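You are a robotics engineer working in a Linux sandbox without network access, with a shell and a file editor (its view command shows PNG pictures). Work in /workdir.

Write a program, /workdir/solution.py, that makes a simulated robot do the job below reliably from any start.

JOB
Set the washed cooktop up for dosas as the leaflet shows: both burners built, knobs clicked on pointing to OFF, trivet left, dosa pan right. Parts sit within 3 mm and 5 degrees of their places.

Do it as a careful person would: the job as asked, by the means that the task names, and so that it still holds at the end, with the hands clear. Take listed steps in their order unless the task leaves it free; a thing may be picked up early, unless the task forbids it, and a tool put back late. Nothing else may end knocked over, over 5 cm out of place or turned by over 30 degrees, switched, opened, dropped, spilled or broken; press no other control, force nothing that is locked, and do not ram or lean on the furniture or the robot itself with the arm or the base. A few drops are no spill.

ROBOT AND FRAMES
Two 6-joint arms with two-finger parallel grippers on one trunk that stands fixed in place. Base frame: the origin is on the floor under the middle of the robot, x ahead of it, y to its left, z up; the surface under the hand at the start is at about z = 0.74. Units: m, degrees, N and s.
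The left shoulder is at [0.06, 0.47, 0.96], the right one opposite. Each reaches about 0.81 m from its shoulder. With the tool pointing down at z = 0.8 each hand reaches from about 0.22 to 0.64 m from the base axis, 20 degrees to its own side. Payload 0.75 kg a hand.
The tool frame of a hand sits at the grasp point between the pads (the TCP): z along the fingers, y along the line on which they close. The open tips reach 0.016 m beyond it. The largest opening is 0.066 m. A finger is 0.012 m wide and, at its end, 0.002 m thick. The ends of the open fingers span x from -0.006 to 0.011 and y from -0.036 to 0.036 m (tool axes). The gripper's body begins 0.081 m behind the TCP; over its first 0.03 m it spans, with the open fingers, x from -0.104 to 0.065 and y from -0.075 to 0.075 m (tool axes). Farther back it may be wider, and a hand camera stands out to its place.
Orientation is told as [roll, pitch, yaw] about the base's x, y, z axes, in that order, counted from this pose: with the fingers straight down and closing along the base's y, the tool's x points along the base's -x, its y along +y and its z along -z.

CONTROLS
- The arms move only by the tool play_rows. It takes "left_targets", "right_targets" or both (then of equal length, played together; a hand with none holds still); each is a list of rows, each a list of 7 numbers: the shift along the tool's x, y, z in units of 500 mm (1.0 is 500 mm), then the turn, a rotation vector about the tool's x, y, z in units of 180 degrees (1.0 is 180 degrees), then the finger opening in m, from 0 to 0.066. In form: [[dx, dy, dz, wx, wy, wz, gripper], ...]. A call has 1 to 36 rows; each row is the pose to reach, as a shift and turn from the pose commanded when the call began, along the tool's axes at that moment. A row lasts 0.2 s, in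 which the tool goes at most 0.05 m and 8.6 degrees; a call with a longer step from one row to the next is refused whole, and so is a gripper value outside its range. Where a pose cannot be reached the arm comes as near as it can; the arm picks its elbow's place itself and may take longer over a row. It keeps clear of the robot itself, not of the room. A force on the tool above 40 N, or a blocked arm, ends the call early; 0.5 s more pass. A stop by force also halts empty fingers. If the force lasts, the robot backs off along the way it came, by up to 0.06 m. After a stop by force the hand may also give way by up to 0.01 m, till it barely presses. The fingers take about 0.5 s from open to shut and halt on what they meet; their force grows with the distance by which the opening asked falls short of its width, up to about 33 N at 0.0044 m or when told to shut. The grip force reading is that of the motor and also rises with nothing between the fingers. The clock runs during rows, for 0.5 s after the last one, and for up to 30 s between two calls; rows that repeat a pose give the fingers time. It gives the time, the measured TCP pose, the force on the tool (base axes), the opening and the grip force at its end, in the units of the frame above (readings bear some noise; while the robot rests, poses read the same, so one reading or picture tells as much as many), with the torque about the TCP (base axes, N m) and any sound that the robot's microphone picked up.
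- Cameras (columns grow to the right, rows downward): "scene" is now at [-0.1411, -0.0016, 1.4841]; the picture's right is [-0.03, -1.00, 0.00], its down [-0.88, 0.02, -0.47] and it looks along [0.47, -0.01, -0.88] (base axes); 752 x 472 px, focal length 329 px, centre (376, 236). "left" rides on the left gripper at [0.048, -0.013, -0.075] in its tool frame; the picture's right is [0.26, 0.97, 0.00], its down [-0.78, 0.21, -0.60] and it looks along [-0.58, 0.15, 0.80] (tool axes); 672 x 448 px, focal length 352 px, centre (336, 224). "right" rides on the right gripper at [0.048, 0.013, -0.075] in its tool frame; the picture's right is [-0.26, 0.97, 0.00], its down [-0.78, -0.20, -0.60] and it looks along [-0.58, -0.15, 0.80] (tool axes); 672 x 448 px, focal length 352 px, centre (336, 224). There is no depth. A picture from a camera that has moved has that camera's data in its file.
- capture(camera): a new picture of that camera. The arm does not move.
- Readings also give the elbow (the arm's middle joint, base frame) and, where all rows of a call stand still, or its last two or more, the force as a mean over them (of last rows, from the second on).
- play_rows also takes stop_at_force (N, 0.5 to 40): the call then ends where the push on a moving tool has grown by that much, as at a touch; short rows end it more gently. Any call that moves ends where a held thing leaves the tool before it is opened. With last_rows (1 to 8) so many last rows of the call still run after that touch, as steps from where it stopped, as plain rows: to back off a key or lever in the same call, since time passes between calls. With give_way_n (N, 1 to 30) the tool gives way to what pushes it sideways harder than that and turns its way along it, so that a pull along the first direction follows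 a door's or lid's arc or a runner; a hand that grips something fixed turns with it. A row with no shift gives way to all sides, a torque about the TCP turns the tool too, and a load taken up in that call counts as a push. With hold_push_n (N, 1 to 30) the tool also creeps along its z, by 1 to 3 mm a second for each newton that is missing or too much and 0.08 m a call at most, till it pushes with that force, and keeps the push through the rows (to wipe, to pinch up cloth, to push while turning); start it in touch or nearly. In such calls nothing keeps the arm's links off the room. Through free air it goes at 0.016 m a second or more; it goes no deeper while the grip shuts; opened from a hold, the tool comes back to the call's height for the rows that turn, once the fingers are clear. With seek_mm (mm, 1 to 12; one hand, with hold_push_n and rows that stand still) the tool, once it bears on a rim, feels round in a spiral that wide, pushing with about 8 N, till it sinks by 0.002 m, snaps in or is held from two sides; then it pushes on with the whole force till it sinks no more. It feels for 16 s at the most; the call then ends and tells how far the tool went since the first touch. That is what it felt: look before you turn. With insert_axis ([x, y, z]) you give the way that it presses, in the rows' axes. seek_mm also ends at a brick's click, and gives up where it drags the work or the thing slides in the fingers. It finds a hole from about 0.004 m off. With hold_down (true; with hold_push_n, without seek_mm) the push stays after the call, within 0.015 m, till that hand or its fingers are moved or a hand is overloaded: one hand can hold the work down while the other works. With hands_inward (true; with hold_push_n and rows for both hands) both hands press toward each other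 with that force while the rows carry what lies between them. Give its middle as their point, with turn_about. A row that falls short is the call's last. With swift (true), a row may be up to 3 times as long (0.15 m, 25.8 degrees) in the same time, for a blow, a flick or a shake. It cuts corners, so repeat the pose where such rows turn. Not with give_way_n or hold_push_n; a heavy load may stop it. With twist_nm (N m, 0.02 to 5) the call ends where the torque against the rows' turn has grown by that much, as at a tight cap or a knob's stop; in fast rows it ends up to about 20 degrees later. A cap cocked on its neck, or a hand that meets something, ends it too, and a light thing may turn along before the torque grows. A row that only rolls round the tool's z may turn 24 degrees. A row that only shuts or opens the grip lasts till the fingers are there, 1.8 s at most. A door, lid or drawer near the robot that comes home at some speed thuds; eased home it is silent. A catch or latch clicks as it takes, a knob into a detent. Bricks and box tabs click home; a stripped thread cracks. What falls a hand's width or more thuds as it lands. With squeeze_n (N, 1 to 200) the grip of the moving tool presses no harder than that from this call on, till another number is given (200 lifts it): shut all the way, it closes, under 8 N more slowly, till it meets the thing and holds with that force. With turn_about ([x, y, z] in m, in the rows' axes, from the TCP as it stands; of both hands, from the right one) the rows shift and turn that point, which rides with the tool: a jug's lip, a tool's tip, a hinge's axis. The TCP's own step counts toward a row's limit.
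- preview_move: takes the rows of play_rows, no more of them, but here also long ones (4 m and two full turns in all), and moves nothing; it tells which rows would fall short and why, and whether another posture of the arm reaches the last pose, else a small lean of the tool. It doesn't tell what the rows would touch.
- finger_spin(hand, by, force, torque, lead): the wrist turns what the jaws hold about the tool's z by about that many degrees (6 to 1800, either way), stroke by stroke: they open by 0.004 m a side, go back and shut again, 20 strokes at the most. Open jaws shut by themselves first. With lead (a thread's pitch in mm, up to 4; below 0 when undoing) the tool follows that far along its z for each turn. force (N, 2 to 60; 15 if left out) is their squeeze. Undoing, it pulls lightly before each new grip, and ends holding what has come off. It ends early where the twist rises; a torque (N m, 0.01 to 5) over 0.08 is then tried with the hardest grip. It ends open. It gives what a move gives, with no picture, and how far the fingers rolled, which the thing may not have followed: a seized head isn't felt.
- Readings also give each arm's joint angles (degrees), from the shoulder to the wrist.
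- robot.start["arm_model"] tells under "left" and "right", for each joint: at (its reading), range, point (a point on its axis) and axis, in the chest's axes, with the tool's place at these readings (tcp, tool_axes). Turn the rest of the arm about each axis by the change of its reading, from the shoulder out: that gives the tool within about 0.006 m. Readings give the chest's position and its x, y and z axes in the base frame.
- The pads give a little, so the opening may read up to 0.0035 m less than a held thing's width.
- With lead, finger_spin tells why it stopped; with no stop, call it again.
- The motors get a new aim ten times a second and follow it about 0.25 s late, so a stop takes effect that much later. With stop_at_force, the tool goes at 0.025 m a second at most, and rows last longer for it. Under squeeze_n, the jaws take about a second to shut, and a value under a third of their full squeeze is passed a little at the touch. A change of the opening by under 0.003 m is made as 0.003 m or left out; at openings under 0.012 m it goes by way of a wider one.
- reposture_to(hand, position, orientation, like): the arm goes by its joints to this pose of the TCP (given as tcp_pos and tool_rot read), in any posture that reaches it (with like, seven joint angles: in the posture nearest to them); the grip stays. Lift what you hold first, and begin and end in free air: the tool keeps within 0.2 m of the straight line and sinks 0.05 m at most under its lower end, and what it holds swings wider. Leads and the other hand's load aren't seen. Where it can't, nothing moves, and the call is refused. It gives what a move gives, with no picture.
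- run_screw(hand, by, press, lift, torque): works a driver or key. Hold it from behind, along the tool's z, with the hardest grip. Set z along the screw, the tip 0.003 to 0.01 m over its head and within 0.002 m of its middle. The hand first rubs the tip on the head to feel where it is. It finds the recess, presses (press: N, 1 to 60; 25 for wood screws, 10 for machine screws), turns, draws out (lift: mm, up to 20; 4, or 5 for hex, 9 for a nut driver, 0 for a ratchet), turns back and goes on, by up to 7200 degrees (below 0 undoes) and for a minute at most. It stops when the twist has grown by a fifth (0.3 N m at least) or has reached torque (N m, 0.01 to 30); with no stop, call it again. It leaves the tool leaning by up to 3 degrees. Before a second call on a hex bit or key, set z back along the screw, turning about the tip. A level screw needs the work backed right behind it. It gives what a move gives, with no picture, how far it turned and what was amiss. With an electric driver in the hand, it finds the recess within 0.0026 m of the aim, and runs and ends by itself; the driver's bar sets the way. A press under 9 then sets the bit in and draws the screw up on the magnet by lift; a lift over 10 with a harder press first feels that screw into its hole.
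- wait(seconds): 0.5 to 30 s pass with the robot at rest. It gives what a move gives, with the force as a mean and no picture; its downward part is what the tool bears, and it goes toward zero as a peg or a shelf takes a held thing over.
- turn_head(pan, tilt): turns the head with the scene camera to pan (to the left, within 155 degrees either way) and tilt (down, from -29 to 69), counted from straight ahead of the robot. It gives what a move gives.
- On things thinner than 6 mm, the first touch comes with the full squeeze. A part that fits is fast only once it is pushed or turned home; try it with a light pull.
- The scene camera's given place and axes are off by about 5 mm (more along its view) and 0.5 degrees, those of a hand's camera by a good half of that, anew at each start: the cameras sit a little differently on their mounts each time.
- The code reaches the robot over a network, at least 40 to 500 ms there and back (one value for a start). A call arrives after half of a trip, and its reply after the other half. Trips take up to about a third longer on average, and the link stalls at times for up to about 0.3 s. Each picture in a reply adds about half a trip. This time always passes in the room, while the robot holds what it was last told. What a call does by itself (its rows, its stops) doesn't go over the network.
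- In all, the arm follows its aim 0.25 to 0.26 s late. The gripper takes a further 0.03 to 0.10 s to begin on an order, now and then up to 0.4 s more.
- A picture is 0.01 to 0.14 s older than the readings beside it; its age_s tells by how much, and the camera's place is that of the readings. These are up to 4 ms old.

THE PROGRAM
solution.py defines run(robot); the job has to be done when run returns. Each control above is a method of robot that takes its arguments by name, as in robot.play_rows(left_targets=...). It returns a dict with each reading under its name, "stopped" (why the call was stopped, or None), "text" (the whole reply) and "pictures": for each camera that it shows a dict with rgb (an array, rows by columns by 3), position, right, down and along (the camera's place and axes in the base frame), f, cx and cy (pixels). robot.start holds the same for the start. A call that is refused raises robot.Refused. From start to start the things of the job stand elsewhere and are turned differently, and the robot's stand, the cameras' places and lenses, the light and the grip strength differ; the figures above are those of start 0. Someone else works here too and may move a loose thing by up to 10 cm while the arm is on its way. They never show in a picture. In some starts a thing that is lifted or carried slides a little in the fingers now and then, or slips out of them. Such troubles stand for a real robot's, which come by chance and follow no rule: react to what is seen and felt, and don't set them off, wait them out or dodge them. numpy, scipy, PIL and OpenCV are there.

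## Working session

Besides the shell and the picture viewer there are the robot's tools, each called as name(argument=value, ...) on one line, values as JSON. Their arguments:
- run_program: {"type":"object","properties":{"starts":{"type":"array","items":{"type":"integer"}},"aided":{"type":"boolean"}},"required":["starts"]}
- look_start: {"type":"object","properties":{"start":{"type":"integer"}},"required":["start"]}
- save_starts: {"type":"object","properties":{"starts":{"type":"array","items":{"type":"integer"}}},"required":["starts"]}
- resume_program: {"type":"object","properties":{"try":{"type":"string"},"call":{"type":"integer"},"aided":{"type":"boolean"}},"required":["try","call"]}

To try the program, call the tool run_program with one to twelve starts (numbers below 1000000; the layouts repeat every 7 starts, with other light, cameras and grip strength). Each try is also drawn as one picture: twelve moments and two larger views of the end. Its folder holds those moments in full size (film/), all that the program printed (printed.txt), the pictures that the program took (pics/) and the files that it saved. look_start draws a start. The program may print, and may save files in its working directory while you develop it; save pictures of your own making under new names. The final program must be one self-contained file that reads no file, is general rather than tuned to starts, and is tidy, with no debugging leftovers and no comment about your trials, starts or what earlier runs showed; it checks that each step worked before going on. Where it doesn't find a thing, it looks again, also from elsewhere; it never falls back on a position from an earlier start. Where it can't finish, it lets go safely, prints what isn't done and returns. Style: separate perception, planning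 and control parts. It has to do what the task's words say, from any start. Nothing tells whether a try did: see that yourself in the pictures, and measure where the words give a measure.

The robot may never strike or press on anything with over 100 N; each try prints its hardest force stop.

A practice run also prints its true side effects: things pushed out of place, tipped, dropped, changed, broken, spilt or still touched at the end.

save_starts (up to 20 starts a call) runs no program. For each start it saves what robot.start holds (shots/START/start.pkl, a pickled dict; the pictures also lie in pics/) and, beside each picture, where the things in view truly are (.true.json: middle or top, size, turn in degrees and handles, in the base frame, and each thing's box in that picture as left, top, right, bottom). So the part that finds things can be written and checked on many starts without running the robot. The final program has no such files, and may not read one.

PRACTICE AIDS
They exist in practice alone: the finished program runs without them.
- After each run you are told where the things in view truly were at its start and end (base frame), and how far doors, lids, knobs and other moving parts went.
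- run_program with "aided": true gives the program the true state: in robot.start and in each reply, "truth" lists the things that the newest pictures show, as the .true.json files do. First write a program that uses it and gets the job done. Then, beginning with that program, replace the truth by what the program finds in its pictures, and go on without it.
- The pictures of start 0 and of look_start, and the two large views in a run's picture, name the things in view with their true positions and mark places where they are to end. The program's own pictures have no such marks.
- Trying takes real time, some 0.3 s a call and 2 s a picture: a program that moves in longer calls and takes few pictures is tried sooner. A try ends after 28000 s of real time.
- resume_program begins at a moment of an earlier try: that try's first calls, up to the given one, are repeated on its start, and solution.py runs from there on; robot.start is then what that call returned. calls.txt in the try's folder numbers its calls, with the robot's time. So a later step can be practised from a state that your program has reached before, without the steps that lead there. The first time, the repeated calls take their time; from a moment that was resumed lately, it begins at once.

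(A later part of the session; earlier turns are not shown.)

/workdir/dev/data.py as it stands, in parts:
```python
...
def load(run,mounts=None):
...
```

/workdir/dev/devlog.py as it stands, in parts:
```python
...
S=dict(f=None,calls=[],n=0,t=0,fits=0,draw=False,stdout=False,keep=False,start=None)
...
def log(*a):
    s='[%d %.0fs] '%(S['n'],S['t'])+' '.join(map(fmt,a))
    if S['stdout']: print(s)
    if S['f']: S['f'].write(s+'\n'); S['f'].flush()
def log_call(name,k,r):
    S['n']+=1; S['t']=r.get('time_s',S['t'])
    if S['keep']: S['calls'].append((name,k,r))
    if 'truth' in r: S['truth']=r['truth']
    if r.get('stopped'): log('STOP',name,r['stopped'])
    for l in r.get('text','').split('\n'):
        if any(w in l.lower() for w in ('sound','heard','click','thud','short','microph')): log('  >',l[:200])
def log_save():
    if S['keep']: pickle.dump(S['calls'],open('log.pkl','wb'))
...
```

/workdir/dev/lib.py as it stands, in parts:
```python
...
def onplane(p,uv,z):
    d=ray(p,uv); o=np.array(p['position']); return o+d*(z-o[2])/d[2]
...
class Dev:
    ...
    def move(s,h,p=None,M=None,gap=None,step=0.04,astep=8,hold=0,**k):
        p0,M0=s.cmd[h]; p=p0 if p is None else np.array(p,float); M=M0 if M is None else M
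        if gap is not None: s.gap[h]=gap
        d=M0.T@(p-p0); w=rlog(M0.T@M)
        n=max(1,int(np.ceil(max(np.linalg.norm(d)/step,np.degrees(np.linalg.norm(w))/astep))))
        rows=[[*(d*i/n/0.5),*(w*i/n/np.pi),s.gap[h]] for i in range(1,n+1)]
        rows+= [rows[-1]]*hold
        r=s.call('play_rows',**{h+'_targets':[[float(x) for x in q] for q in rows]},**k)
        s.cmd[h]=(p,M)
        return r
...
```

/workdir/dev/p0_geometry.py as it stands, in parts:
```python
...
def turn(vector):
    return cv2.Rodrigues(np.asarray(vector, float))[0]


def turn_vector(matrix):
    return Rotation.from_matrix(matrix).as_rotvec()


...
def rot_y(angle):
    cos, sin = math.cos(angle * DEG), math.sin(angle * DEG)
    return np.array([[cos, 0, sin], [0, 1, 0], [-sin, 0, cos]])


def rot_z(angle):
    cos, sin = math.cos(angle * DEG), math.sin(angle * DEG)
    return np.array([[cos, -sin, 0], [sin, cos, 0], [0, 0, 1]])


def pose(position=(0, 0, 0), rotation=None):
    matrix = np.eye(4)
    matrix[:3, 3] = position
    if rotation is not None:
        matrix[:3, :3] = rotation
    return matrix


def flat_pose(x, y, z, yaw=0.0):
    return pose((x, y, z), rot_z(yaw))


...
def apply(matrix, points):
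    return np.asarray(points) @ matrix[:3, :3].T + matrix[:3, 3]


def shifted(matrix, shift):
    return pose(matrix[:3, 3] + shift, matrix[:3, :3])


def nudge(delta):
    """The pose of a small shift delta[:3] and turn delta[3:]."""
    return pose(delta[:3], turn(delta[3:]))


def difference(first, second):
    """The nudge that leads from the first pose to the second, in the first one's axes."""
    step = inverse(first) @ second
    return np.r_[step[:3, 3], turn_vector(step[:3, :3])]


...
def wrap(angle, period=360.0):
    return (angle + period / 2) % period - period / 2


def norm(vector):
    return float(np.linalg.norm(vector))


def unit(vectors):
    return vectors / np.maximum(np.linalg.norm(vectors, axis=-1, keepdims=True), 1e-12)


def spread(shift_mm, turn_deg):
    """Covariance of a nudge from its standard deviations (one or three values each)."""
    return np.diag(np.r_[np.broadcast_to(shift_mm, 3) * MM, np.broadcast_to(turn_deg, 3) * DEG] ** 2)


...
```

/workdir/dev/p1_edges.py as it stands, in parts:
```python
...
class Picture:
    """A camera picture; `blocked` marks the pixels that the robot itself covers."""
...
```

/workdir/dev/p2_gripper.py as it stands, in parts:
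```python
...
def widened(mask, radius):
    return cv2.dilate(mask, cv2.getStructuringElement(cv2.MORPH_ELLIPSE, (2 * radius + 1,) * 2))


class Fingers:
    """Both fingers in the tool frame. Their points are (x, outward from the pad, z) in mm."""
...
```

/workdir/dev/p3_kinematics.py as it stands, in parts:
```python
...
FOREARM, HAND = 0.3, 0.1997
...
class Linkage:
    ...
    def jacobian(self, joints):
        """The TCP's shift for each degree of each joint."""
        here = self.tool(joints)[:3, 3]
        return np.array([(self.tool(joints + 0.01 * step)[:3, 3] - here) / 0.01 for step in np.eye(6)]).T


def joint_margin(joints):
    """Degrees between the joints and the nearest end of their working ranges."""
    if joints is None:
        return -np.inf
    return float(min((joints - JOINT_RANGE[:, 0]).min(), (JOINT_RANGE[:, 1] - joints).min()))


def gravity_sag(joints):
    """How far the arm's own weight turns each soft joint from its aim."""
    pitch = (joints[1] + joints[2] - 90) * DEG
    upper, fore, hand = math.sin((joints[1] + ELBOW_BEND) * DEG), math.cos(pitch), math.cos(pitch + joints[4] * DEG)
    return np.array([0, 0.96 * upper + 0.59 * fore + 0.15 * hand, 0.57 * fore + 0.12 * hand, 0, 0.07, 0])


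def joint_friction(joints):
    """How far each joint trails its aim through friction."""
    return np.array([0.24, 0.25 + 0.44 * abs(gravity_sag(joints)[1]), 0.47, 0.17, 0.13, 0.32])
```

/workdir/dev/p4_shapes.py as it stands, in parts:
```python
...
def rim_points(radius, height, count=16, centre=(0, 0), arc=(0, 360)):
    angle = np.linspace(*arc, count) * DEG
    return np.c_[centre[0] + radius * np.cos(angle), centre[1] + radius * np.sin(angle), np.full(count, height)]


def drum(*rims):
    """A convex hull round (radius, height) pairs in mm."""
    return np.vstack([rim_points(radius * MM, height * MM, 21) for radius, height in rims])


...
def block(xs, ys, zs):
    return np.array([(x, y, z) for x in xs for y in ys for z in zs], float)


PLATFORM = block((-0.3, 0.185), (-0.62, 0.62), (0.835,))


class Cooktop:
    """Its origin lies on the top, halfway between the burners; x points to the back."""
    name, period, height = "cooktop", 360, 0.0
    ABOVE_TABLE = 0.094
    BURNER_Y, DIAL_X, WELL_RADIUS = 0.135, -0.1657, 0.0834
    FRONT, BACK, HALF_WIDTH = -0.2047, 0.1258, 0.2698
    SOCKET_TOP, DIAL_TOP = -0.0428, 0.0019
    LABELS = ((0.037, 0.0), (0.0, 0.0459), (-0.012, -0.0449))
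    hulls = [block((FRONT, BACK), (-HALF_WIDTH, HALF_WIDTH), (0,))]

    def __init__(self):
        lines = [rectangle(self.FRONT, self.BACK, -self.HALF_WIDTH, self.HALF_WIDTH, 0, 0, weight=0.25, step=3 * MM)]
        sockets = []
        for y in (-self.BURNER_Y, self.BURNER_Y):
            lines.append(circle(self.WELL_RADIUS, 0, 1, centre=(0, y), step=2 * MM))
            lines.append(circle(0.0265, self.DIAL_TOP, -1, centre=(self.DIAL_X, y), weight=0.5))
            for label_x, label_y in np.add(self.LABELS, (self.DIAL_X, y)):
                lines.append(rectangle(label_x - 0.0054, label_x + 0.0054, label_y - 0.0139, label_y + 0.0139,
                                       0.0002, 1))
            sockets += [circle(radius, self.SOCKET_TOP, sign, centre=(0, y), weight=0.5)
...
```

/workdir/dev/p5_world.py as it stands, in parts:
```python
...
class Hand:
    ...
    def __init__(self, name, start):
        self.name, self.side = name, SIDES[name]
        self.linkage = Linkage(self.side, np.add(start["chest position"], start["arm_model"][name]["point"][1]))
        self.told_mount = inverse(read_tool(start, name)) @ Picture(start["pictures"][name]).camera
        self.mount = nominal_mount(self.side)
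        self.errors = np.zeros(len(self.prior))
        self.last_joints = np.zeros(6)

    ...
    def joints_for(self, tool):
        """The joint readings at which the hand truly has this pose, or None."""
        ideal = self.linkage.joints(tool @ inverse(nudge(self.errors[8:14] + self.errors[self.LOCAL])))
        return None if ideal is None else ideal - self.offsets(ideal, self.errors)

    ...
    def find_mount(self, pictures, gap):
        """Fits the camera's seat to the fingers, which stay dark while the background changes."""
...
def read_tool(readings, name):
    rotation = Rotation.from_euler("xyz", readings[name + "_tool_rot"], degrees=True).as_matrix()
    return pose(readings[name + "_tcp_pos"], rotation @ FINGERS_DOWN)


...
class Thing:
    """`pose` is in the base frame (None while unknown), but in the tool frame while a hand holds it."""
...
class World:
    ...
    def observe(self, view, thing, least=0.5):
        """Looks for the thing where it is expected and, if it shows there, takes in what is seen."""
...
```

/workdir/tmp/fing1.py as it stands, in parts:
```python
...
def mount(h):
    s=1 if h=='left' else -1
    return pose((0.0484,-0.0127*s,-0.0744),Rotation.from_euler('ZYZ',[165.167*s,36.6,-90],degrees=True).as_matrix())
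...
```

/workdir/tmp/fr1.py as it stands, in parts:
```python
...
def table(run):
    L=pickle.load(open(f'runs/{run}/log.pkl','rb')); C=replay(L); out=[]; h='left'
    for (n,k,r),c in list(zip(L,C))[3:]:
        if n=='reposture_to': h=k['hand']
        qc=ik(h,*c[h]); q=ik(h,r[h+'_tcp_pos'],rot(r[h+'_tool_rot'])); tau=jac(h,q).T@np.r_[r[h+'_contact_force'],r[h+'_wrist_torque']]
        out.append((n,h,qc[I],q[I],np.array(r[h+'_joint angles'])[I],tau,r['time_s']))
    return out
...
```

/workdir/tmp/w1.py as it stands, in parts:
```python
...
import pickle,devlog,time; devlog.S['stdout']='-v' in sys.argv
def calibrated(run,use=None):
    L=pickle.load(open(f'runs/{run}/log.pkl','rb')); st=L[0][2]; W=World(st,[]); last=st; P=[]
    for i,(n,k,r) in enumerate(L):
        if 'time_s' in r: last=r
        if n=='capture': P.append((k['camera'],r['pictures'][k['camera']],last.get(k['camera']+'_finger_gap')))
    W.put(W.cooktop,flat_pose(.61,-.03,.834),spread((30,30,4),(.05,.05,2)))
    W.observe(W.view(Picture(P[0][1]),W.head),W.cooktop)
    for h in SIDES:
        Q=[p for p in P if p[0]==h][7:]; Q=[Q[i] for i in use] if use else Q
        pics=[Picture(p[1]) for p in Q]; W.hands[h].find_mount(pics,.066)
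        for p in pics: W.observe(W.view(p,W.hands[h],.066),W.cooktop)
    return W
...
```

View /workdir/tmp/a.png

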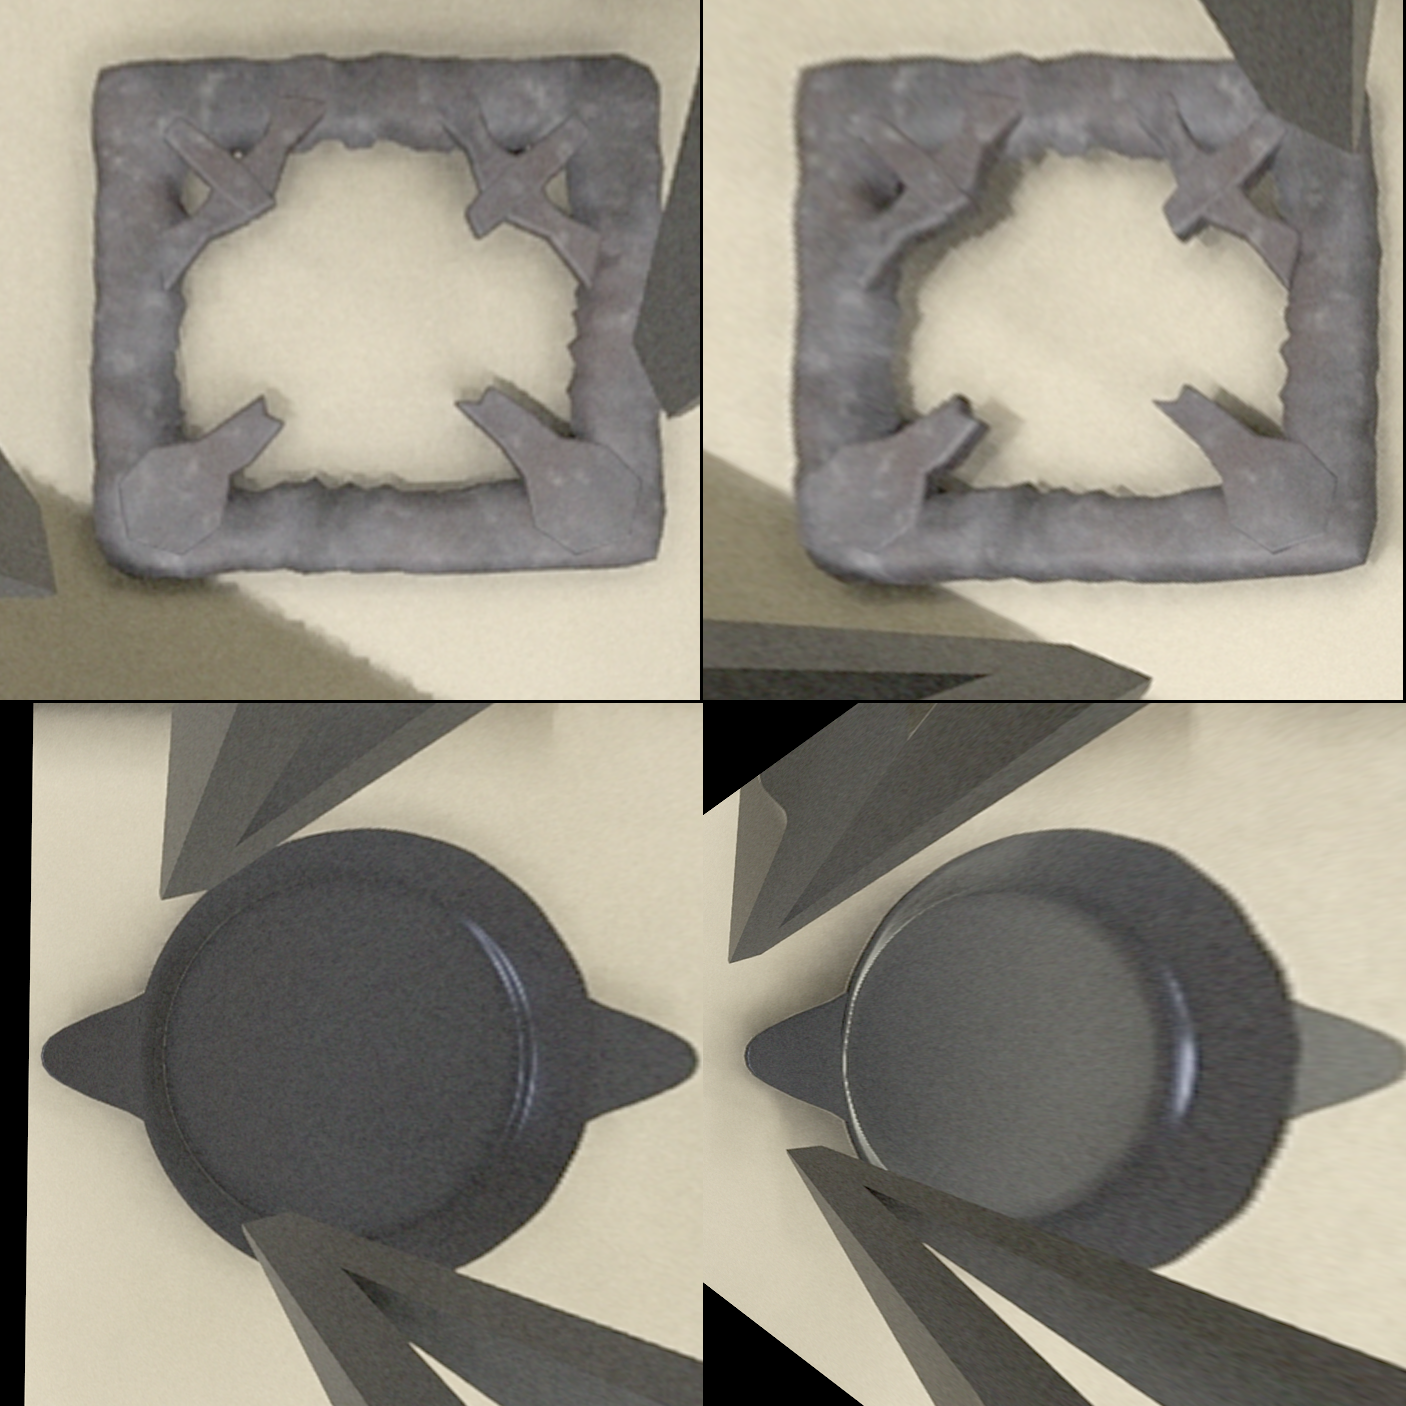

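```bash
cd /workdir; cat > dev/p7_paths.py <<'E'
from p5_world import *  #dev

# ======================================================================================
# Planning 1: what stands in the way, and paths that keep clear of it.
# ======================================================================================

OPEN = 0.066


def lattice(xs, ys, zs, step=0.015):
    axes = [np.linspace(low, high, int(np.ceil((high - low) / step)) + 1) for low, high in (xs, ys, zs)]
    return block(*axes)


def shell(xs, ys, zs):
    points = lattice(xs, ys, zs)
    return points[np.isclose(points[:, :, None], np.array([xs, ys, zs])).any((1, 2))]


BODY = np.vstack([shell((-0.104, 0.065), (-0.075, 0.075), (-0.115, -0.081)),
                  shell((0.03, 0.07), (-0.035, 0.035), (-0.1, -0.066)),
                  lattice((-0.11, 0.07), (-0.06, 0.06), (-0.15, -0.15), 0.03),
                  lattice((-0.05, 0.05), (-0.05, 0.05), (-0.24, -0.24), 0.05)])


def finger_points(gap):
    """Points along the edges of both fingers, in the tool frame."""
    tip = np.array([(-0.6, 0, 16), (9, 0, 16), (9, 2.5, 16), (-0.6, 2.5, 16)])
    root = np.array([(-21, 5, -40), (21, 5, -40), (21, 27, -40), (-21, 27, -40)])
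    points = np.vstack([tip + share * (root - tip) for share in (0, 0.1, 0.2, 0.35, 0.5, 0.75, 1, 1.25)])
    return np.vstack([Fingers(gap).points(points, side) for side in (-1, 1)])


class Relief:
    """The height of the table and of all that stands on it, as a map."""
    CELL, CORNER, SIZE = 0.0025, np.array([-0.3, -1.0]), (600, 800)

    def __init__(self, world, without=()):
        cooktop = world.cooktop.pose
        self.heights = np.full(self.SIZE, world.table_height, np.float32)
        self.paint(apply(cooktop, Cooktop.hulls[0]))
        for y in (-Cooktop.BURNER_Y, Cooktop.BURNER_Y):
            self.paint(apply(cooktop, rim_points(Cooktop.WELL_RADIUS, Cooktop.SOCKET_TOP, 40, (0, y))), sunk=True)
            self.paint(apply(cooktop, rim_points(0.004, 0.017, 8, (Cooktop.DIAL_X, y))))
        for hull in Cooktop.SURROUNDINGS:
            self.paint(apply(cooktop, hull))
        for hull in (PLATFORM, *ARM_BASES):
            self.paint(hull)
        for part in world.parts:
            if part.pose is not None and part.holder is None and part not in without:
                for hull in part.shape.hulls:
                    self.paint(apply(part.pose, hull))
        self._widened = {}

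    def cells(self, points):
        return np.rint((points[..., :2] - self.CORNER) / self.CELL).astype(np.int32)

    def paint(self, hull, sunk=False):
        cells = self.cells(hull).clip(0, np.subtract(self.SIZE, 1))
        low, high = cells.min(0), cells.max(0) + 1
        patch, top = self.heights[low[0]:high[0], low[1]:high[1]], hull[:, 2].max()
        mask = np.zeros(patch.shape, np.uint8)
        cv2.fillConvexPoly(mask, cv2.convexHull(np.int32((cells - low)[:, ::-1])), 1)
        patch[(mask > 0) & (sunk | (patch < top))] = top

    def above(self, points, berth):
        """The points' heights over the highest thing within `berth` of each."""
        radius = round(berth / self.CELL)
        if radius not in self._widened:
            self._widened[radius] = widened(self.heights, radius)
        cells = self.cells(points).clip(0, np.subtract(self.SIZE, 1))
        return points[..., 2] - self._widened[radius][cells[..., 0], cells[..., 1]]


def straight(hand, first, last):
    """The joints along a straight line between two tool poses, or None if it leaves the arm's reach."""
    shift, rotation = last[:3, 3] - first[:3, 3], turn_vector(first[:3, :3].T @ last[:3, :3])
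    shares = np.linspace(0, 1, 2 + int(norm(shift) / 0.02 + norm(rotation) / 0.15))
    leg = [hand.joints_for(pose(first[:3, 3] + s * shift, first[:3, :3] @ turn(s * rotation))) for s in shares]
    return np.array(leg) if min(map(joint_margin, leg)) > -4 else None


def sweep(hand, first, last, level=None):
    """The joints from one pose to another at an even height. A tool direction `level` stays upright."""
    ends = [hand.joints_for(first), hand.joints_for(last)]
    if ends[0] is None or ends[1] is None:
        return None
    leg = []
    for share in np.linspace(0, 1, 3 + int(np.abs(ends[1] - ends[0]).max() / 5)):
        joints = ends[0] + share * (ends[1] - ends[0])
        tool = hand.tool(joints)
        if level is not None:
            wrist = apply(tool, (0, 0, -HAND))
            axes = turn(np.cross(tool[:3, :3] @ level, UP)) @ tool[:3, :3]
            tool = pose(wrist + HAND * axes[:, 2], axes)
        tool[2, 3] = first[2, 3] + share * (last[2, 3] - first[2, 3])
        evened = hand.joints_for(tool)
        leg.append(evened if joint_margin(evened) > -4 and np.abs(evened - joints).max() < 40 else joints)
    return np.array(leg)


def raised(hand, tool, height):
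    """The pose lifted to a height, and drawn toward the shoulder where that is out of reach."""
    lifted = shifted(tool, UP * max(height - tool[2, 3], 0))
    inward = unit(hand.linkage.shoulder - apply(lifted, (0, 0, -HAND))) * [1, 1, 0]
    for back in np.arange(0, 0.1, 0.01):
        if joint_margin(hand.joints_for(shifted(lifted, back * inward))) > 0:
            return shifted(lifted, back * inward)
    return lifted


def route(hand, relief, first, last, carried=None, clearance=0.02):
    """Legs that lead up, across as low as is clear, and down again; None if there are none."""
    points, level = np.vstack([BODY, finger_points(OPEN)]), None
    if carried is not None:
        points, level = np.vstack([points, apply(carried.pose, carried.shape.skin)]), carried.pose[:3, 2]
    height = min(first[2, 3], last[2, 3])
    while height < 1.25:
        start, end = raised(hand, first, height), raised(hand, last, height)
        legs = [straight(hand, first, start), sweep(hand, start, end, level), straight(hand, end, last)]
        if any(leg is None for leg in legs):
            return None
        between = np.vstack([legs[1], (legs[1][1:] + legs[1][:-1]) / 2])
        room = min(relief.above(apply(hand.tool(joints), points), 0.015).min() for joints in between)
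        if room >= clearance:
            return legs
        height += np.clip(clearance - room, 0.01, 0.03)
    return None


def tool_facing(heading, tilt, spin):
    """Tool axes with the fingers leaning by `tilt` toward `heading`, then rolled by `spin`."""
    return rot_z(heading) @ rot_y(-tilt) @ rot_z(spin) @ FINGERS_DOWN


def heading_to(hand, point):
    x, y = point[:2] - hand.linkage.shoulder[:2]
    return math.atan2(y, x) / DEG


def viewpoints(hand, relief, target, distance, elevation=80, heading=None):
    """Tool poses, best first, from which the camera sees a point clear of the fingers."""
    sight = hand.mount[:3, :3] @ unit(np.array([0, -0.12, 1]))
    points, found = np.vstack([BODY, finger_points(OPEN)]), []
    for tilt in range(-30, 61, 10):
        for spin in range(-165, 166, 15):
            axes = tool_facing(heading_to(hand, target), tilt, spin)
            way = axes @ sight
            tool = pose(target - distance * way - axes @ hand.mount[:3, 3], axes)
            margin = joint_margin(hand.joints_for(tool))
            if margin > 3 and relief.above(apply(tool, points), 0.02).min() > 0.03:
                cost = abs(math.asin(-way[2]) / DEG - elevation) + 0.04 * abs(spin) + max(12 - margin, 0)
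                if heading is not None:
                    cost += 0.3 * abs(wrap(math.atan2(way[1], way[0]) / DEG - heading))
                found.append((cost, tool))
    return [tool for _, tool in sorted(found, key=lambda entry: entry[0])]
E
cat > dev/p9_arm.py <<'E'
from p7_paths import *  #dev

# ======================================================================================
# Control 1: moving the soft arms.
# ======================================================================================

JOINT_STIFFNESS = np.array([0.75, 2.6, 3.8, 0.3, 0.9, 0.22])  # N m a degree
FAST, CARRY, SLOW, CREEP = 0.035, 0.026, 0.010, 0.004  # m a row


class Setback(Exception):
    """A step didn't go as planned; it may be tried again."""


class Link:
    """The robot's controls, with the newest readings."""

    def __init__(self, robot):
        self.robot, self.readings = robot, robot.start

    def call(self, control, **arguments):
        reply = getattr(self.robot, control)(**arguments)
        log_call(control, arguments, reply)  #dev
        if "left_tcp_pos" in reply:
            self.readings = reply
        return reply

    def capture(self, camera):
        return Picture(self.call("capture", camera=camera)["pictures"][camera])


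class Arm:
    """Leads each joint's aim ahead of where it is to be, by its sag and its friction."""

    def __init__(self, link, hand):
        self.link, self.hand, self.name = link, hand, hand.name
        self.aim = read_tool(link.readings, self.name)
        self.opening = OPEN
        self.load = 0.0
        self.learned_lead = {1: np.zeros(6), -1: np.zeros(6)}

    @property
    def joints(self):
        return self.hand.linkage.joints(read_tool(self.link.readings, self.name))

    @property
    def tool(self):
        return self.hand.tool(self.joints)

    @property
    def gap(self):
        return self.link.readings[self.name + "_finger_gap"]

    def reposture(self, tool):
        angles = Rotation.from_matrix(tool[:3, :3] @ FINGERS_DOWN).as_euler("xyz", degrees=True)
        like = np.insert(self.hand.linkage.joints(tool), 2, 0)
        reply = self.link.call("reposture_to", hand=self.name, position=tool[:3, 3].tolist(),
                               orientation=angles.tolist(), like=like.tolist())
        self.aim = read_tool(reply, self.name) if reply["stopped"] else tool

    def play(self, aims, **options):
        """Plays rows through these aims, in calls of the allowed length. Tells why they were stopped, if so."""
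        steps, previous = [], self.aim
        for aim in aims:
            step = difference(previous, aim)
            count = 1 + int(max(norm(step[:3]) / 0.048, norm(step[3:]) / (8.3 * DEG)))
            steps += [previous @ nudge(step * (index + 1) / count) for index in range(count)]
            previous = aim
        for first in range(0, len(steps), 36):
            chunk = steps[first:first + 36]
            rows = [[*(difference(self.aim, aim) / np.repeat([0.5, np.pi], 3)).tolist(), self.opening] for aim in chunk]
            reply = self.link.call("play_rows", **{self.name + "_targets": rows}, **options)
            self.aim = read_tool(reply, self.name) if reply["stopped"] else chunk[-1]
            if reply["stopped"]:
                return reply["stopped"]
        return None

    def yielding(self, joints, force):
        """How far the joints give under a force at the TCP."""
        return self.hand.linkage.jacobian(joints).T @ force / DEG / JOINT_STIFFNESS

    def expected_lead(self, joints, ways):
        lead = ways * joint_friction(joints) - gravity_sag(joints)
        return lead + self.yielding(joints, self.load * UP) if self.load else lead

    def paced(self, leg, pace):
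        """The leg's joints, one set a row, starting and ending gently."""
        tools = [self.hand.linkage.tool(joints) for joints in leg]
        steps = [difference(a, b) for a, b in zip(tools, tools[1:])]
        rows = np.cumsum([0] + [max(norm(s[:3]), 0.27 * norm(s[3:]), 1e-9) / pace for s in steps])
        count = int(np.ceil(rows[-1] + min(rows[-1], 2)))
        speeds = np.minimum(np.minimum(np.arange(count) + 1, count - np.arange(count)), 3)
        marks = np.cumsum(speeds) / speeds.sum() * rows[-1]
        return np.array([np.interp(marks, rows, column) for column in leg.T]).T

    def follow(self, legs, pace, free=True, **options):
        """Moves along legs of joints. After a free move, the lead that each joint needed is remembered."""
        path = np.vstack([self.joints] + [self.paced(leg, pace) for leg in legs if np.ptp(leg, axis=0).max() > 0.01])
        for learned in self.learned_lead.values():
            learned *= np.exp(-np.ptp(path, axis=0) / 10)
        lead, ways, aims = self.hand.linkage.joints(self.aim) - path[0], np.zeros(6), []
        for index, joints in enumerate(path):
            ahead = path[index:] - joints
            moves = np.abs(ahead) > 0.06
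            ways = np.where(moves.any(0), np.sign(ahead[moves.argmax(0), range(6)]), ways)
            learned = np.where(ways > 0, self.learned_lead[1], self.learned_lead[-1])
            lead = np.where(ways == 0, lead, self.expected_lead(joints, ways) + learned)
            aims.append(self.hand.linkage.tool(joints + lead))
        stopped = self.play(aims, **options)
        if free and not stopped:
            surplus = path[-1] + lead - self.joints - self.expected_lead(path[-1], ways)
            for way, learned in self.learned_lead.items():
                learned[ways == way] = np.clip(surplus, -1.2, 1.2)[ways == way]
        return stopped

    def glide(self, target, pace, **options):
        leg = straight(self.hand, self.tool, target)
        if leg is None:
            raise Setback("a pose is out of reach")
        return self.follow([leg], pace, **options)

    def settle(self, target, tolerance, tries=5, point=(0, 0, 0)):
        """Corrects until a point of the tool is within the tolerance of its place; heights count half."""
        for attempt in range(tries + 1):
            miss = (apply(self.tool, point) - apply(target, point)) * [1, 1, 0.5]
            log("  settle", attempt, miss / MM, difference(target, self.tool)[3:] / DEG)  #dev
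            if norm(miss) < tolerance and norm(difference(target, self.tool)[3:]) < 0.8 * DEG:
                return True
            if attempt < tries and (stopped := self.glide(target, SLOW)):
                raise Setback(stopped)
        return False

    def set_opening(self, opening, rows=3, **options):
        self.opening = float(np.clip(opening, 0, OPEN))
        return self.play([self.aim] * rows, **options)
E
python3 - <<'E'
p='/workdir/dev/p4_shapes.py'; s=open(p).read()
s=s.replace('''(0.835,))
''','''(0.835,))
ARM_BASES = [rim_points(0.11, 1.0, centre=(0.06, 0.47 * side)) for side in (-1, 1)]
''')
s=s.replace('''HALF_WIDTH, HALF_WIDTH), (0,))]
''','''HALF_WIDTH, HALF_WIDTH), (0,))]
    SURROUNDINGS = (block((0.18, 0.4), (-0.24, 0.24), (0.06,)), block((0.21, 0.4), (-0.24, 0.24), (0.32,)),
                    block((0.39, 0.6), (-1.2, 1.2), (0.6,)))
''')
open(p,'w').write(s)
E
python3 - <<'E'
import sys; sys.path.insert(0,'/workdir/dev')
import json,numpy as np,lib
for n,pts in ((1,{'shelfL':(327,242,.87),'shelfR':(521,242,.87),'tblBL':(177,229,.74),'tblBR':(663,229,.74),'tblFL':(42,476,.74),'tblFR':(825,470,.74),'platL':(8,479,.835),'platR':(793,479,.835),'legR':(512,256,.78)}),):
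    p=json.load(open(f'/workdir/runs/010_start{n}/pics/005_scene.json')); p=p.get('camera',p) if isinstance(p.get('camera'),dict) else p; print(p)
    for k,(u,v,z) in pts.items(): print(k,lib.onplane(p,(u/1.4+90,v/1.4),z).round(3))
E
```

```text
{'position': [-0.1258, -0.0, 1.5023], 'right': [-0.0007, -1.0, 0.0], 'down': [-0.7429, 0.0005, -0.6694], 'along': [0.6694, -0.0005, -0.7429], 'f': 323.5, 'cx': 376.0, 'cy': 236.0, 'age_s': 0.026}
shelfL [0.715 0.167 0.87 ]
shelfR [ 0.715 -0.276  0.87 ]
tblBL [0.949 0.633 0.74 ]
tblBR [ 0.948 -0.746  0.74 ]
tblFL [0.217 0.629 0.74 ]
tblFR [ 0.227 -0.753  0.74 ]
platL [0.17  0.6   0.835]
platR [ 0.169 -0.601  0.835]
legR [ 0.777 -0.282  0.78 ]
```

```bash
cd /workdir; cat > dev/pa_looks.py <<'E'
from p9_arm import *  #dev

# ======================================================================================
# Control 2: looking.
# ======================================================================================


class Crew:
    """Both arms and the cameras, working on one picture of the world."""
    HEAD_TILT = 52
    # Poses over the cooktop for calibrating a hand: x, y toward its own side, z, tilt, spin.
    CALIBRATION = ((-0.13, 0.165, 0.10, 5, -100), (-0.13, 0.165, 0.10, 5, -15), (-0.15, 0.0, 0.12, 25, 0),
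                   (-0.13, 0.165, 0.10, 5, 75), (-0.10, 0.0, 0.13, 30, 155), (-0.02, 0.135, 0.13, 35, 155))

    def __init__(self, robot, shapes):
        self.link = Link(robot)
        self.world = World(robot.start, shapes)
        self.arms = [Arm(self.link, hand) for hand in self.world.hands.values()]

    def rest_pose(self, arm):
        return pose((0.28, 0.52 * arm.hand.side, 1.08), tool_facing(0, 0, 0))

    def travel(self, arm, target, carried=None, without=(), pace=FAST):
        for other in self.arms:
            if other is not arm:
                self.park(other)
        self.take_route(arm, target, carried, without, pace)

    def take_route(self, arm, target, carried=None, without=(), pace=FAST):
        legs = route(arm.hand, Relief(self.world, without), arm.tool, target, carried)
        if legs is None:
            raise Setback("there is no clear way")
        if stopped := arm.follow(legs, pace):
            raise Setback(stopped)

    def park(self, arm):
        if norm(arm.tool[:3, 3] - self.rest_pose(arm)[:3, 3]) > 0.06:
            self.take_route(arm, self.rest_pose(arm))

    def snap(self, arm):
        return self.world.view(self.link.capture(arm.name), arm.hand, arm.gap)

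    def overview(self):
        for arm in self.arms:
            self.park(arm)
        return self.world.view(self.link.capture("scene"), self.world.head)

    def find_cooktop(self):
        for arm in self.arms:
            arm.reposture(self.rest_pose(arm))
        for tilt in (self.HEAD_TILT, self.HEAD_TILT - 8, self.HEAD_TILT + 8):
            self.link.call("turn_head", pan=0, tilt=tilt)
            view = self.world.view(self.link.capture("scene"), self.world.head)
            self.world.put(self.world.cooktop, flat_pose(0.61, -0.03, 0.835), spread((40, 40, 3), (0.05, 0.05, 3)))
            if self.world.observe(view, self.world.cooktop):
                return view
        raise Setback("the cooktop is not in sight")

    def calibrate(self, arm):
        """Finds the camera's seat and the joints' offsets from several looks at the cooktop."""
        hand, pictures = arm.hand, []
        for x, y, z, tilt, spin in self.CALIBRATION:
            point = apply(self.world.cooktop.pose, (x, y * hand.side, z))
            tool = pose(point, tool_facing(heading_to(hand, point), tilt, spin * hand.side))
            if joint_margin(hand.joints_for(tool)) > 0:
                self.travel(arm, tool)
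                pictures.append(self.link.capture(arm.name))
        if len(pictures) < 3 or not hand.find_mount(pictures, arm.gap):
            raise Setback("a hand camera can't be calibrated")
        fits = [self.world.observe(self.world.view(picture, hand, arm.gap), self.world.cooktop, least=0.6)
                for picture in reversed(pictures)]
        log("calibrated", arm.name, hand.errors[:8], self.world.cooktop.pose[:3, 3] / MM)  #dev
        if sum(fit is not None for fit in fits) < 3:
            raise Setback("an arm can't be calibrated")
E
cat > solution.py <<'E'
import sys; sys.path.insert(0,'/workdir/dev')
from pa_looks import *
import devlog,pickle,traceback
class Blk:
    name='blk'; height=0
    def __init__(s,r,h): s.hulls=[drum((r,0),(r,h))]
def run(robot):
    devlog.S.update(f=open('log.txt','w'),keep=True); out=[]
    try: go(robot,out)
    except Exception: print(traceback.format_exc()[-600:])
    log_save()
def go(robot,out):
    c=Crew(robot,[]); W=c.world; c.find_cooktop(); T=[t for t in devlog.S['truth']]
    T=T['things'] if isinstance(T,dict) else T
    T=[t for t in T if 'leaf' not in t['name']]
    for a in c.arms: c.calibrate(a)
    extra=[Thing(Blk(t['size'][0]*500,t['size'][2]*1000),flat_pose(*t['centre'][:2],.74)) for t in T]
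    import p7_paths,pa_looks
    class Fake: cooktop=W.cooktop; parts=extra; table_height=W.table_height
    R=Relief(Fake); pa_looks.Relief=lambda *a,**k:R
    for a in c.arms:
        for k,t in enumerate(T):
            if (t['centre'][1]>-0.03)!=(a.name=='left'): continue
            big=t['size'][0]>.15; d=.30 if t['size'][0]>.3 else .24 if big else .17; p=np.array(t['centre'])
            done=[]
            for el,hd in ((88,None),(55,0),(50,90),(50,-90),(55,180),(25,None)):
                V=viewpoints(a.hand,R,p,d,el,hd)
                if not V or any(np.abs(V[0]-x).max()<.15 for x in done): continue
                done.append(V[0])
                try: c.travel(a,V[0])
                except Setback as e: log('setback',e); continue
                r=c.link.call('capture',camera=a.name); out.append((k,a.name,r['pictures'][a.name]))
        # settle and stiffness tests
        for x,y,tilt in ((-.11,.07,0),(0.08,.22,30)):
            p=apply(W.cooktop.pose,(x,y*a.hand.side,.05)); G=pose(p,tool_facing(heading_to(a.hand,p),tilt,0)); c.travel(a,G); W.observe(c.snap(a),W.cooktop)
            for d in ((0,0,0),(.002,0,0),(0,.002,0),(-.002,-.002,-.02),(0,0,-.025)):
                ok=a.settle(shifted(G,d),.0005); log('settled',ok)
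            a.set_opening(.02); G=shifted(G,(0,0,-.025))
            for k in range(16):
                a.play([shifted(a.aim,(0,0,-.0025))]); r=c.link.call('wait',seconds=.5)
                log('press',a.name,(a.tool[2,3]-W.cooktop.pose[2,3])/MM,(a.tool[:2,3]-G[:2,3])/MM,a.hand.linkage.joints(a.aim)-a.joints,r[a.name+'_mean force'],a.hand.linkage.jacobian(a.joints).T@r[a.name+'_mean force']/DEG)
            a.glide(shifted(G,(0,0,.03)),SLOW); a.set_opening(OPEN)
    c.overview()
    W.parts=[]; pickle.dump((W,T,out),open('data.pkl','wb'))
E
```

```text
(no output)
```

run_program(starts=[2,12], aided=true)

```text
start 2: the program ran to its end; ended at 211 s after 100 calls; force stops 0; side effects: none; picture: runs/011_start2/film.png
truly, at the start (base frame, m): burner cup middle [0.385, 0.119, 0.776], turned -100.0 degrees; washed drip tray middle [0.328, 0.26, 0.747], turned -88.0 degrees; brass burner crown middle [0.384, -0.092, 0.748], turned -91.0 degrees; washed pan support middle [0.646, 0.378, 0.755], turned -80.0 degrees; burner cup middle [0.39, 0.034, 0.776], turned -87.0 degrees; washed drip tray middle [0.327, -0.429, 0.747], turned -85.0 degrees; brass burner crown middle [0.261, -0.017, 0.748], turned -84.0 degrees; washed pan support middle [0.396, 0.511, 0.755], turned -36.0 degrees; washed trivet middle [0.314, -0.242, 0.745], turned -110.0 degrees; washed dosa pan middle [0.645, -0.43, 0.753], turned -12.0 degrees; cooktop knob middle [0.3, 0.107, 0.756], turned -21.0 degrees; cooktop knob middle [0.289, -0.121, 0.756], turned -160.0 degrees
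truly, at the end (base frame, m): burner cup middle [0.385, 0.119, 0.776], turned -100.0 degrees; washed drip tray middle [0.328, 0.26, 0.747], turned -88.0 degrees; brass burner crown middle [0.384, -0.092, 0.748], turned -91.0 degrees; washed pan support middle [0.646, 0.378, 0.755], turned -80.0 degrees; burner cup middle [0.39, 0.034, 0.776], turned -87.0 degrees; washed drip tray middle [0.327, -0.429, 0.747], turned -85.0 degrees; brass burner crown middle [0.261, -0.017, 0.748], turned -84.0 degrees; washed pan support middle [0.396, 0.511, 0.755], turned -36.0 degrees; washed trivet middle [0.314, -0.242, 0.745], turned -110.0 degrees; washed dosa pan middle [0.645, -0.43, 0.753], turned -12.0 degrees; cooktop knob middle [0.3, 0.107, 0.756], turned -21.0 degrees; cooktop knob middle [0.289, -0.121, 0.756], turned -160.0 degrees
lution.py", line 35, in go
    p=apply(W.cooktop.pose,(x,y*a.hand.side,.05)); G=pose(p,tool_facing(heading_to(a.hand,p),tilt,0)); c.travel(a,G); W.observe(c.snap(a),W.cooktop)
                                                                                                       ~~~~~~~~^^^^^
  File "/workdir/dev/pa_looks.py", line 27, in travel
    self.take_route(arm, target, carried, without, pace)
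    ~~~~~~~~~~~~~~~^^^^^^^^^^^^^^^^^^^^^^^^^^^^^^^^^^^^^
  File "/workdir/dev/pa_looks.py", line 32, in take_route
    raise Setback("there is no clear way")
p9_arm.Setback: there is no clear way

start 12: the program ran to its end; ended at 183 s after 95 calls; force stops 0; side effects: none; picture: runs/011_start12/film.png
truly, at the start (base frame, m): burner cup middle [0.348, 0.085, 0.776], turned -108.0 degrees; washed drip tray middle [0.288, 0.23, 0.747], turned -90.0 degrees; brass burner crown middle [0.341, -0.128, 0.748], turned -126.0 degrees; washed pan support middle [0.613, 0.321, 0.755], turned -93.0 degrees; burner cup middle [0.327, -0.003, 0.776], turned -108.0 degrees; washed drip tray middle [0.299, -0.509, 0.747], turned -105.0 degrees; brass burner crown middle [0.226, -0.068, 0.748], turned -88.0 degrees; washed pan support middle [0.345, 0.455, 0.755], turned -40.0 degrees; washed trivet middle [0.281, -0.291, 0.745], turned -87.0 degrees; washed dosa pan middle [0.624, -0.47, 0.753], turned -6.0 degrees; cooktop knob middle [0.219, 0.051, 0.756], turned -21.0 degrees; cooktop knob middle [0.247, -0.145, 0.756], turned 176.0 degrees
truly, at the end (base frame, m): burner cup middle [0.348, 0.085, 0.776], turned -108.0 degrees; washed drip tray middle [0.288, 0.23, 0.747], turned -90.0 degrees; brass burner crown middle [0.341, -0.128, 0.748], turned -126.0 degrees; washed pan support middle [0.613, 0.321, 0.755], turned -93.0 degrees; burner cup middle [0.327, -0.003, 0.776], turned -108.0 degrees; washed drip tray middle [0.299, -0.509, 0.747], turned -105.0 degrees; brass burner crown middle [0.226, -0.068, 0.748], turned -88.0 degrees; washed pan support middle [0.345, 0.455, 0.755], turned -40.0 degrees; washed trivet middle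 [0.281, -0.291, 0.745], turned -87.0 degrees; washed dosa pan middle [0.624, -0.47, 0.753], turned -6.0 degrees; cooktop knob middle [0.219, 0.051, 0.756], turned -21.0 degrees; cooktop knob middle [0.247, -0.145, 0.756], turned 176.0 degrees
lution.py", line 35, in go
    p=apply(W.cooktop.pose,(x,y*a.hand.side,.05)); G=pose(p,tool_facing(heading_to(a.hand,p),tilt,0)); c.travel(a,G); W.observe(c.snap(a),W.cooktop)
                                                                                                       ~~~~~~~~^^^^^
  File "/workdir/dev/pa_looks.py", line 27, in travel
    self.take_route(arm, target, carried, without, pace)
    ~~~~~~~~~~~~~~~^^^^^^^^^^^^^^^^^^^^^^^^^^^^^^^^^^^^^
  File "/workdir/dev/pa_looks.py", line 32, in take_route
    raise Setback("there is no clear way")
p9_arm.Setback: there is no clear way
```

```bash
cd /workdir; cut -c1-170 runs/011_start2/log.txt | head -75
```

```text
[4 5s]   fit scene cooktop  OK sup 0.816 len 250 sur 1.55 [ 33.39  25.49 -10.8   -0.09   0.33   0.36] sd [1.61 0.42 1.43 0.24 0.19 0.25]
[16 26s] mount left 0.973 [ 3.07 -1.32 -3.55 -0.28  0.67 -0.12]
[16 26s]   fit left cooktop  OK sup 0.921 len 413 sur 1.83 [-14.23   6.96  -9.46   3.54  -0.91  -2.8 ] sd [0.09 0.05 0.1  0.05 0.1  0.03]
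[16 26s]   fit left cooktop  OK sup 0.915 len 558 sur 2.34 [-1.66  0.82 -1.21 -0.24  0.21 -0.04] sd [0.03 0.07 0.12 0.04 0.05 0.01]
[16 26s]   fit left cooktop  OK sup 0.94 len 368 sur 1.59 [-0.71  1.63 -0.74  0.06 -0.2   0.05] sd [0.07 0.05 0.22 0.07 0.06 0.03]
[16 26s]   fit left cooktop  OK sup 0.956 len 544 sur 0.504 [ 0.38 -0.01  0.12  0.03 -0.04  0.08] sd [0.07 0.05 0.07 0.03 0.03 0.03]
[16 26s]   fit left cooktop  OK sup 0.96 len 580 sur 1.46 [ 0.02  0.71  0.29  0.05 -0.04  0.06] sd [0.05 0.04 0.06 0.02 0.03 0.02]
[16 26s]   fit left cooktop  OK sup 0.886 len 510 sur 0.572 [-0.03 -0.24 -0.13 -0.   -0.04  0.  ] sd [0.05 0.07 0.1  0.03 0.04 0.02]
[16 26s] calibrated left [-0.89  0.11  0.08  2.03 -1.02  2.21 -0.1   0.05] [639.48  -0.49 834.23]
[29 53s] mount right 0.972 [-0.7  -3.68  4.14  0.06  0.1   0.05]
[29 53s]   fit right cooktop  OK sup 0.93 len 348 sur 3.53 [ 1.81  5.94  2.02 -1.64 -3.57  0.3 ] sd [0.18 0.1  0.36 0.14 0.12 0.07]
[29 53s]   fit right cooktop  OK sup 0.896 len 517 sur 3.93 [ 1.13  2.9  -1.55  0.09 -0.04  0.23] sd [0.04 0.07 0.16 0.05 0.07 0.01]
[29 53s]   fit right cooktop  OK sup 0.913 len 337 sur 2.57 [-2.74  0.31 -2.03 -0.33  0.37 -0.05] sd [0.07 0.05 0.33 0.1  0.06 0.02]
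[29 53s]   fit right cooktop  OK sup 0.945 len 546 sur 3.35 [ 2.55  0.52  0.76 -0.33 -0.34 -0.21] sd [0.06 0.05 0.07 0.03 0.03 0.03]
[29 53s]   fit right cooktop  OK sup 0.962 len 605 sur 2.21 [-0.87  0.16  0.2   0.03  0.05 -0.11] sd [0.05 0.05 0.05 0.02 0.03 0.02]
[29 53s]   fit right cooktop  OK sup 0.887 len 472 sur 1.37 [-0.38  0.63  0.36  0.03 -0.11 -0.02] sd [0.06 0.08 0.11 0.03 0.04 0.03]
[29 53s] calibrated right [-2.2  -0.01 -0.59  4.25  3.4  -1.16 -0.22  0.04] [633.61  -5.79 840.28]
```

```bash
cd /workdir; tail -n +19 runs/011_start2/log.txt | cut -c1-170 | head -60; python3 - <<'E'
import re
s=open('/workdir/solution.py').read()
s=s.replace("((-.11,.07,0),(0.08,.22,30))","((-.15,.07,15),(-0.06,.245,25))")
s=s.replace("        # settle and stiffness tests\n","        pickle.dump((W,T,out),open('data.pkl','wb'))\n")
s=s.replace("print(traceback.format_exc()[-600:])","print(traceback.format_exc()[-300:])")
s=s.replace("""        for x,y,tilt in""","""    for a in c.arms:
        for x,y,tilt in""")
open('/workdir/solution.py','w').write(s)
E
```

```text
(no output)
```

run_program(starts=[2,12], aided=true)

```text
start 2: the program ran to its end; ended at 53 s after 29 calls; force stops 0; side effects: none; picture: runs/012_start2/film.png
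truly, at the start (base frame, m): burner cup middle [0.385, 0.119, 0.776], turned -100.0 degrees; washed drip tray middle [0.328, 0.26, 0.747], turned -88.0 degrees; brass burner crown middle [0.384, -0.092, 0.748], turned -91.0 degrees; washed pan support middle [0.646, 0.378, 0.755], turned -80.0 degrees; burner cup middle [0.39, 0.034, 0.776], turned -87.0 degrees; washed drip tray middle [0.327, -0.429, 0.747], turned -85.0 degrees; brass burner crown middle [0.261, -0.017, 0.748], turned -84.0 degrees; washed pan support middle [0.396, 0.511, 0.755], turned -36.0 degrees; washed trivet middle [0.314, -0.242, 0.745], turned -110.0 degrees; washed dosa pan middle [0.645, -0.43, 0.753], turned -12.0 degrees; cooktop knob middle [0.3, 0.107, 0.756], turned -21.0 degrees; cooktop knob middle [0.289, -0.121, 0.756], turned -160.0 degrees
truly, at the end (base frame, m): burner cup middle [0.385, 0.119, 0.776], turned -100.0 degrees; washed drip tray middle [0.328, 0.26, 0.747], turned -88.0 degrees; brass burner crown middle [0.384, -0.092, 0.748], turned -91.0 degrees; washed pan support middle [0.646, 0.378, 0.755], turned -80.0 degrees; burner cup middle [0.39, 0.034, 0.776], turned -87.0 degrees; washed drip tray middle [0.327, -0.429, 0.747], turned -85.0 degrees; brass burner crown middle [0.261, -0.017, 0.748], turned -84.0 degrees; washed pan support middle [0.396, 0.511, 0.755], turned -36.0 degrees; washed trivet middle [0.314, -0.242, 0.745], turned -110.0 degrees; washed dosa pan middle [0.645, -0.43, 0.753], turned -12.0 degrees; cooktop knob middle [0.3, 0.107, 0.756], turned -21.0 degrees; cooktop knob middle [0.289, -0.121, 0.756], turned -160.0 degrees; leaflet middle [0.899, 0.0, 0.993], turned -90.0 degrees
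 try: go(robot,out)
         ~~^^^^^^^^^^^
  File "solution.py", line 16, in go
    for a in c.arms: c.calibrate(a)
                     ~~~~~~~~~~~^^^
  File "/workdir/dev/pa_looks.py", line 74, in calibrate
    raise Setback("an arm can't be calibrated")
p9_arm.Setback: an arm can't be calibrated

start 12: the program ran to its end; ended at 618 s after 392 calls; force stops 1, the hardest at 44 N; side effects: none; picture: runs/012_start12/film.png
truly, at the start (base frame, m): burner cup middle [0.348, 0.085, 0.776], turned -108.0 degrees; washed drip tray middle [0.288, 0.23, 0.747], turned -90.0 degrees; brass burner crown middle [0.341, -0.128, 0.748], turned -126.0 degrees; washed pan support middle [0.613, 0.321, 0.755], turned -93.0 degrees; burner cup middle [0.327, -0.003, 0.776], turned -108.0 degrees; washed drip tray middle [0.299, -0.509, 0.747], turned -105.0 degrees; brass burner crown middle [0.226, -0.068, 0.748], turned -88.0 degrees; washed pan support middle [0.345, 0.455, 0.755], turned -40.0 degrees; washed trivet middle [0.281, -0.291, 0.745], turned -87.0 degrees; washed dosa pan middle [0.624, -0.47, 0.753], turned -6.0 degrees; cooktop knob middle [0.219, 0.051, 0.756], turned -21.0 degrees; cooktop knob middle [0.247, -0.145, 0.756], turned 176.0 degrees
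truly, at the end (base frame, m): burner cup middle [0.348, 0.085, 0.776], turned -108.0 degrees; washed drip tray middle [0.288, 0.23, 0.747], turned -90.0 degrees; brass burner crown middle [0.341, -0.128, 0.748], turned -126.0 degrees; washed pan support middle [0.613, 0.321, 0.755], turned -93.0 degrees; burner cup middle [0.327, -0.003, 0.776], turned -108.0 degrees; washed drip tray middle [0.299, -0.509, 0.747], turned -105.0 degrees; brass burner crown middle [0.226, -0.068, 0.748], turned -88.0 degrees; washed pan support middle [0.345, 0.455, 0.755], turned -40.0 degrees; washed trivet middle [0.281, -0.291, 0.745], turned -87.0 degrees; washed dosa pan middle [0.624, -0.47, 0.753], turned -6.0 degrees; cooktop knob middle [0.219, 0.051, 0.756], turned -21.0 degrees; cooktop knob middle [0.247, -0.145, 0.756], turned 176.0 degrees
```

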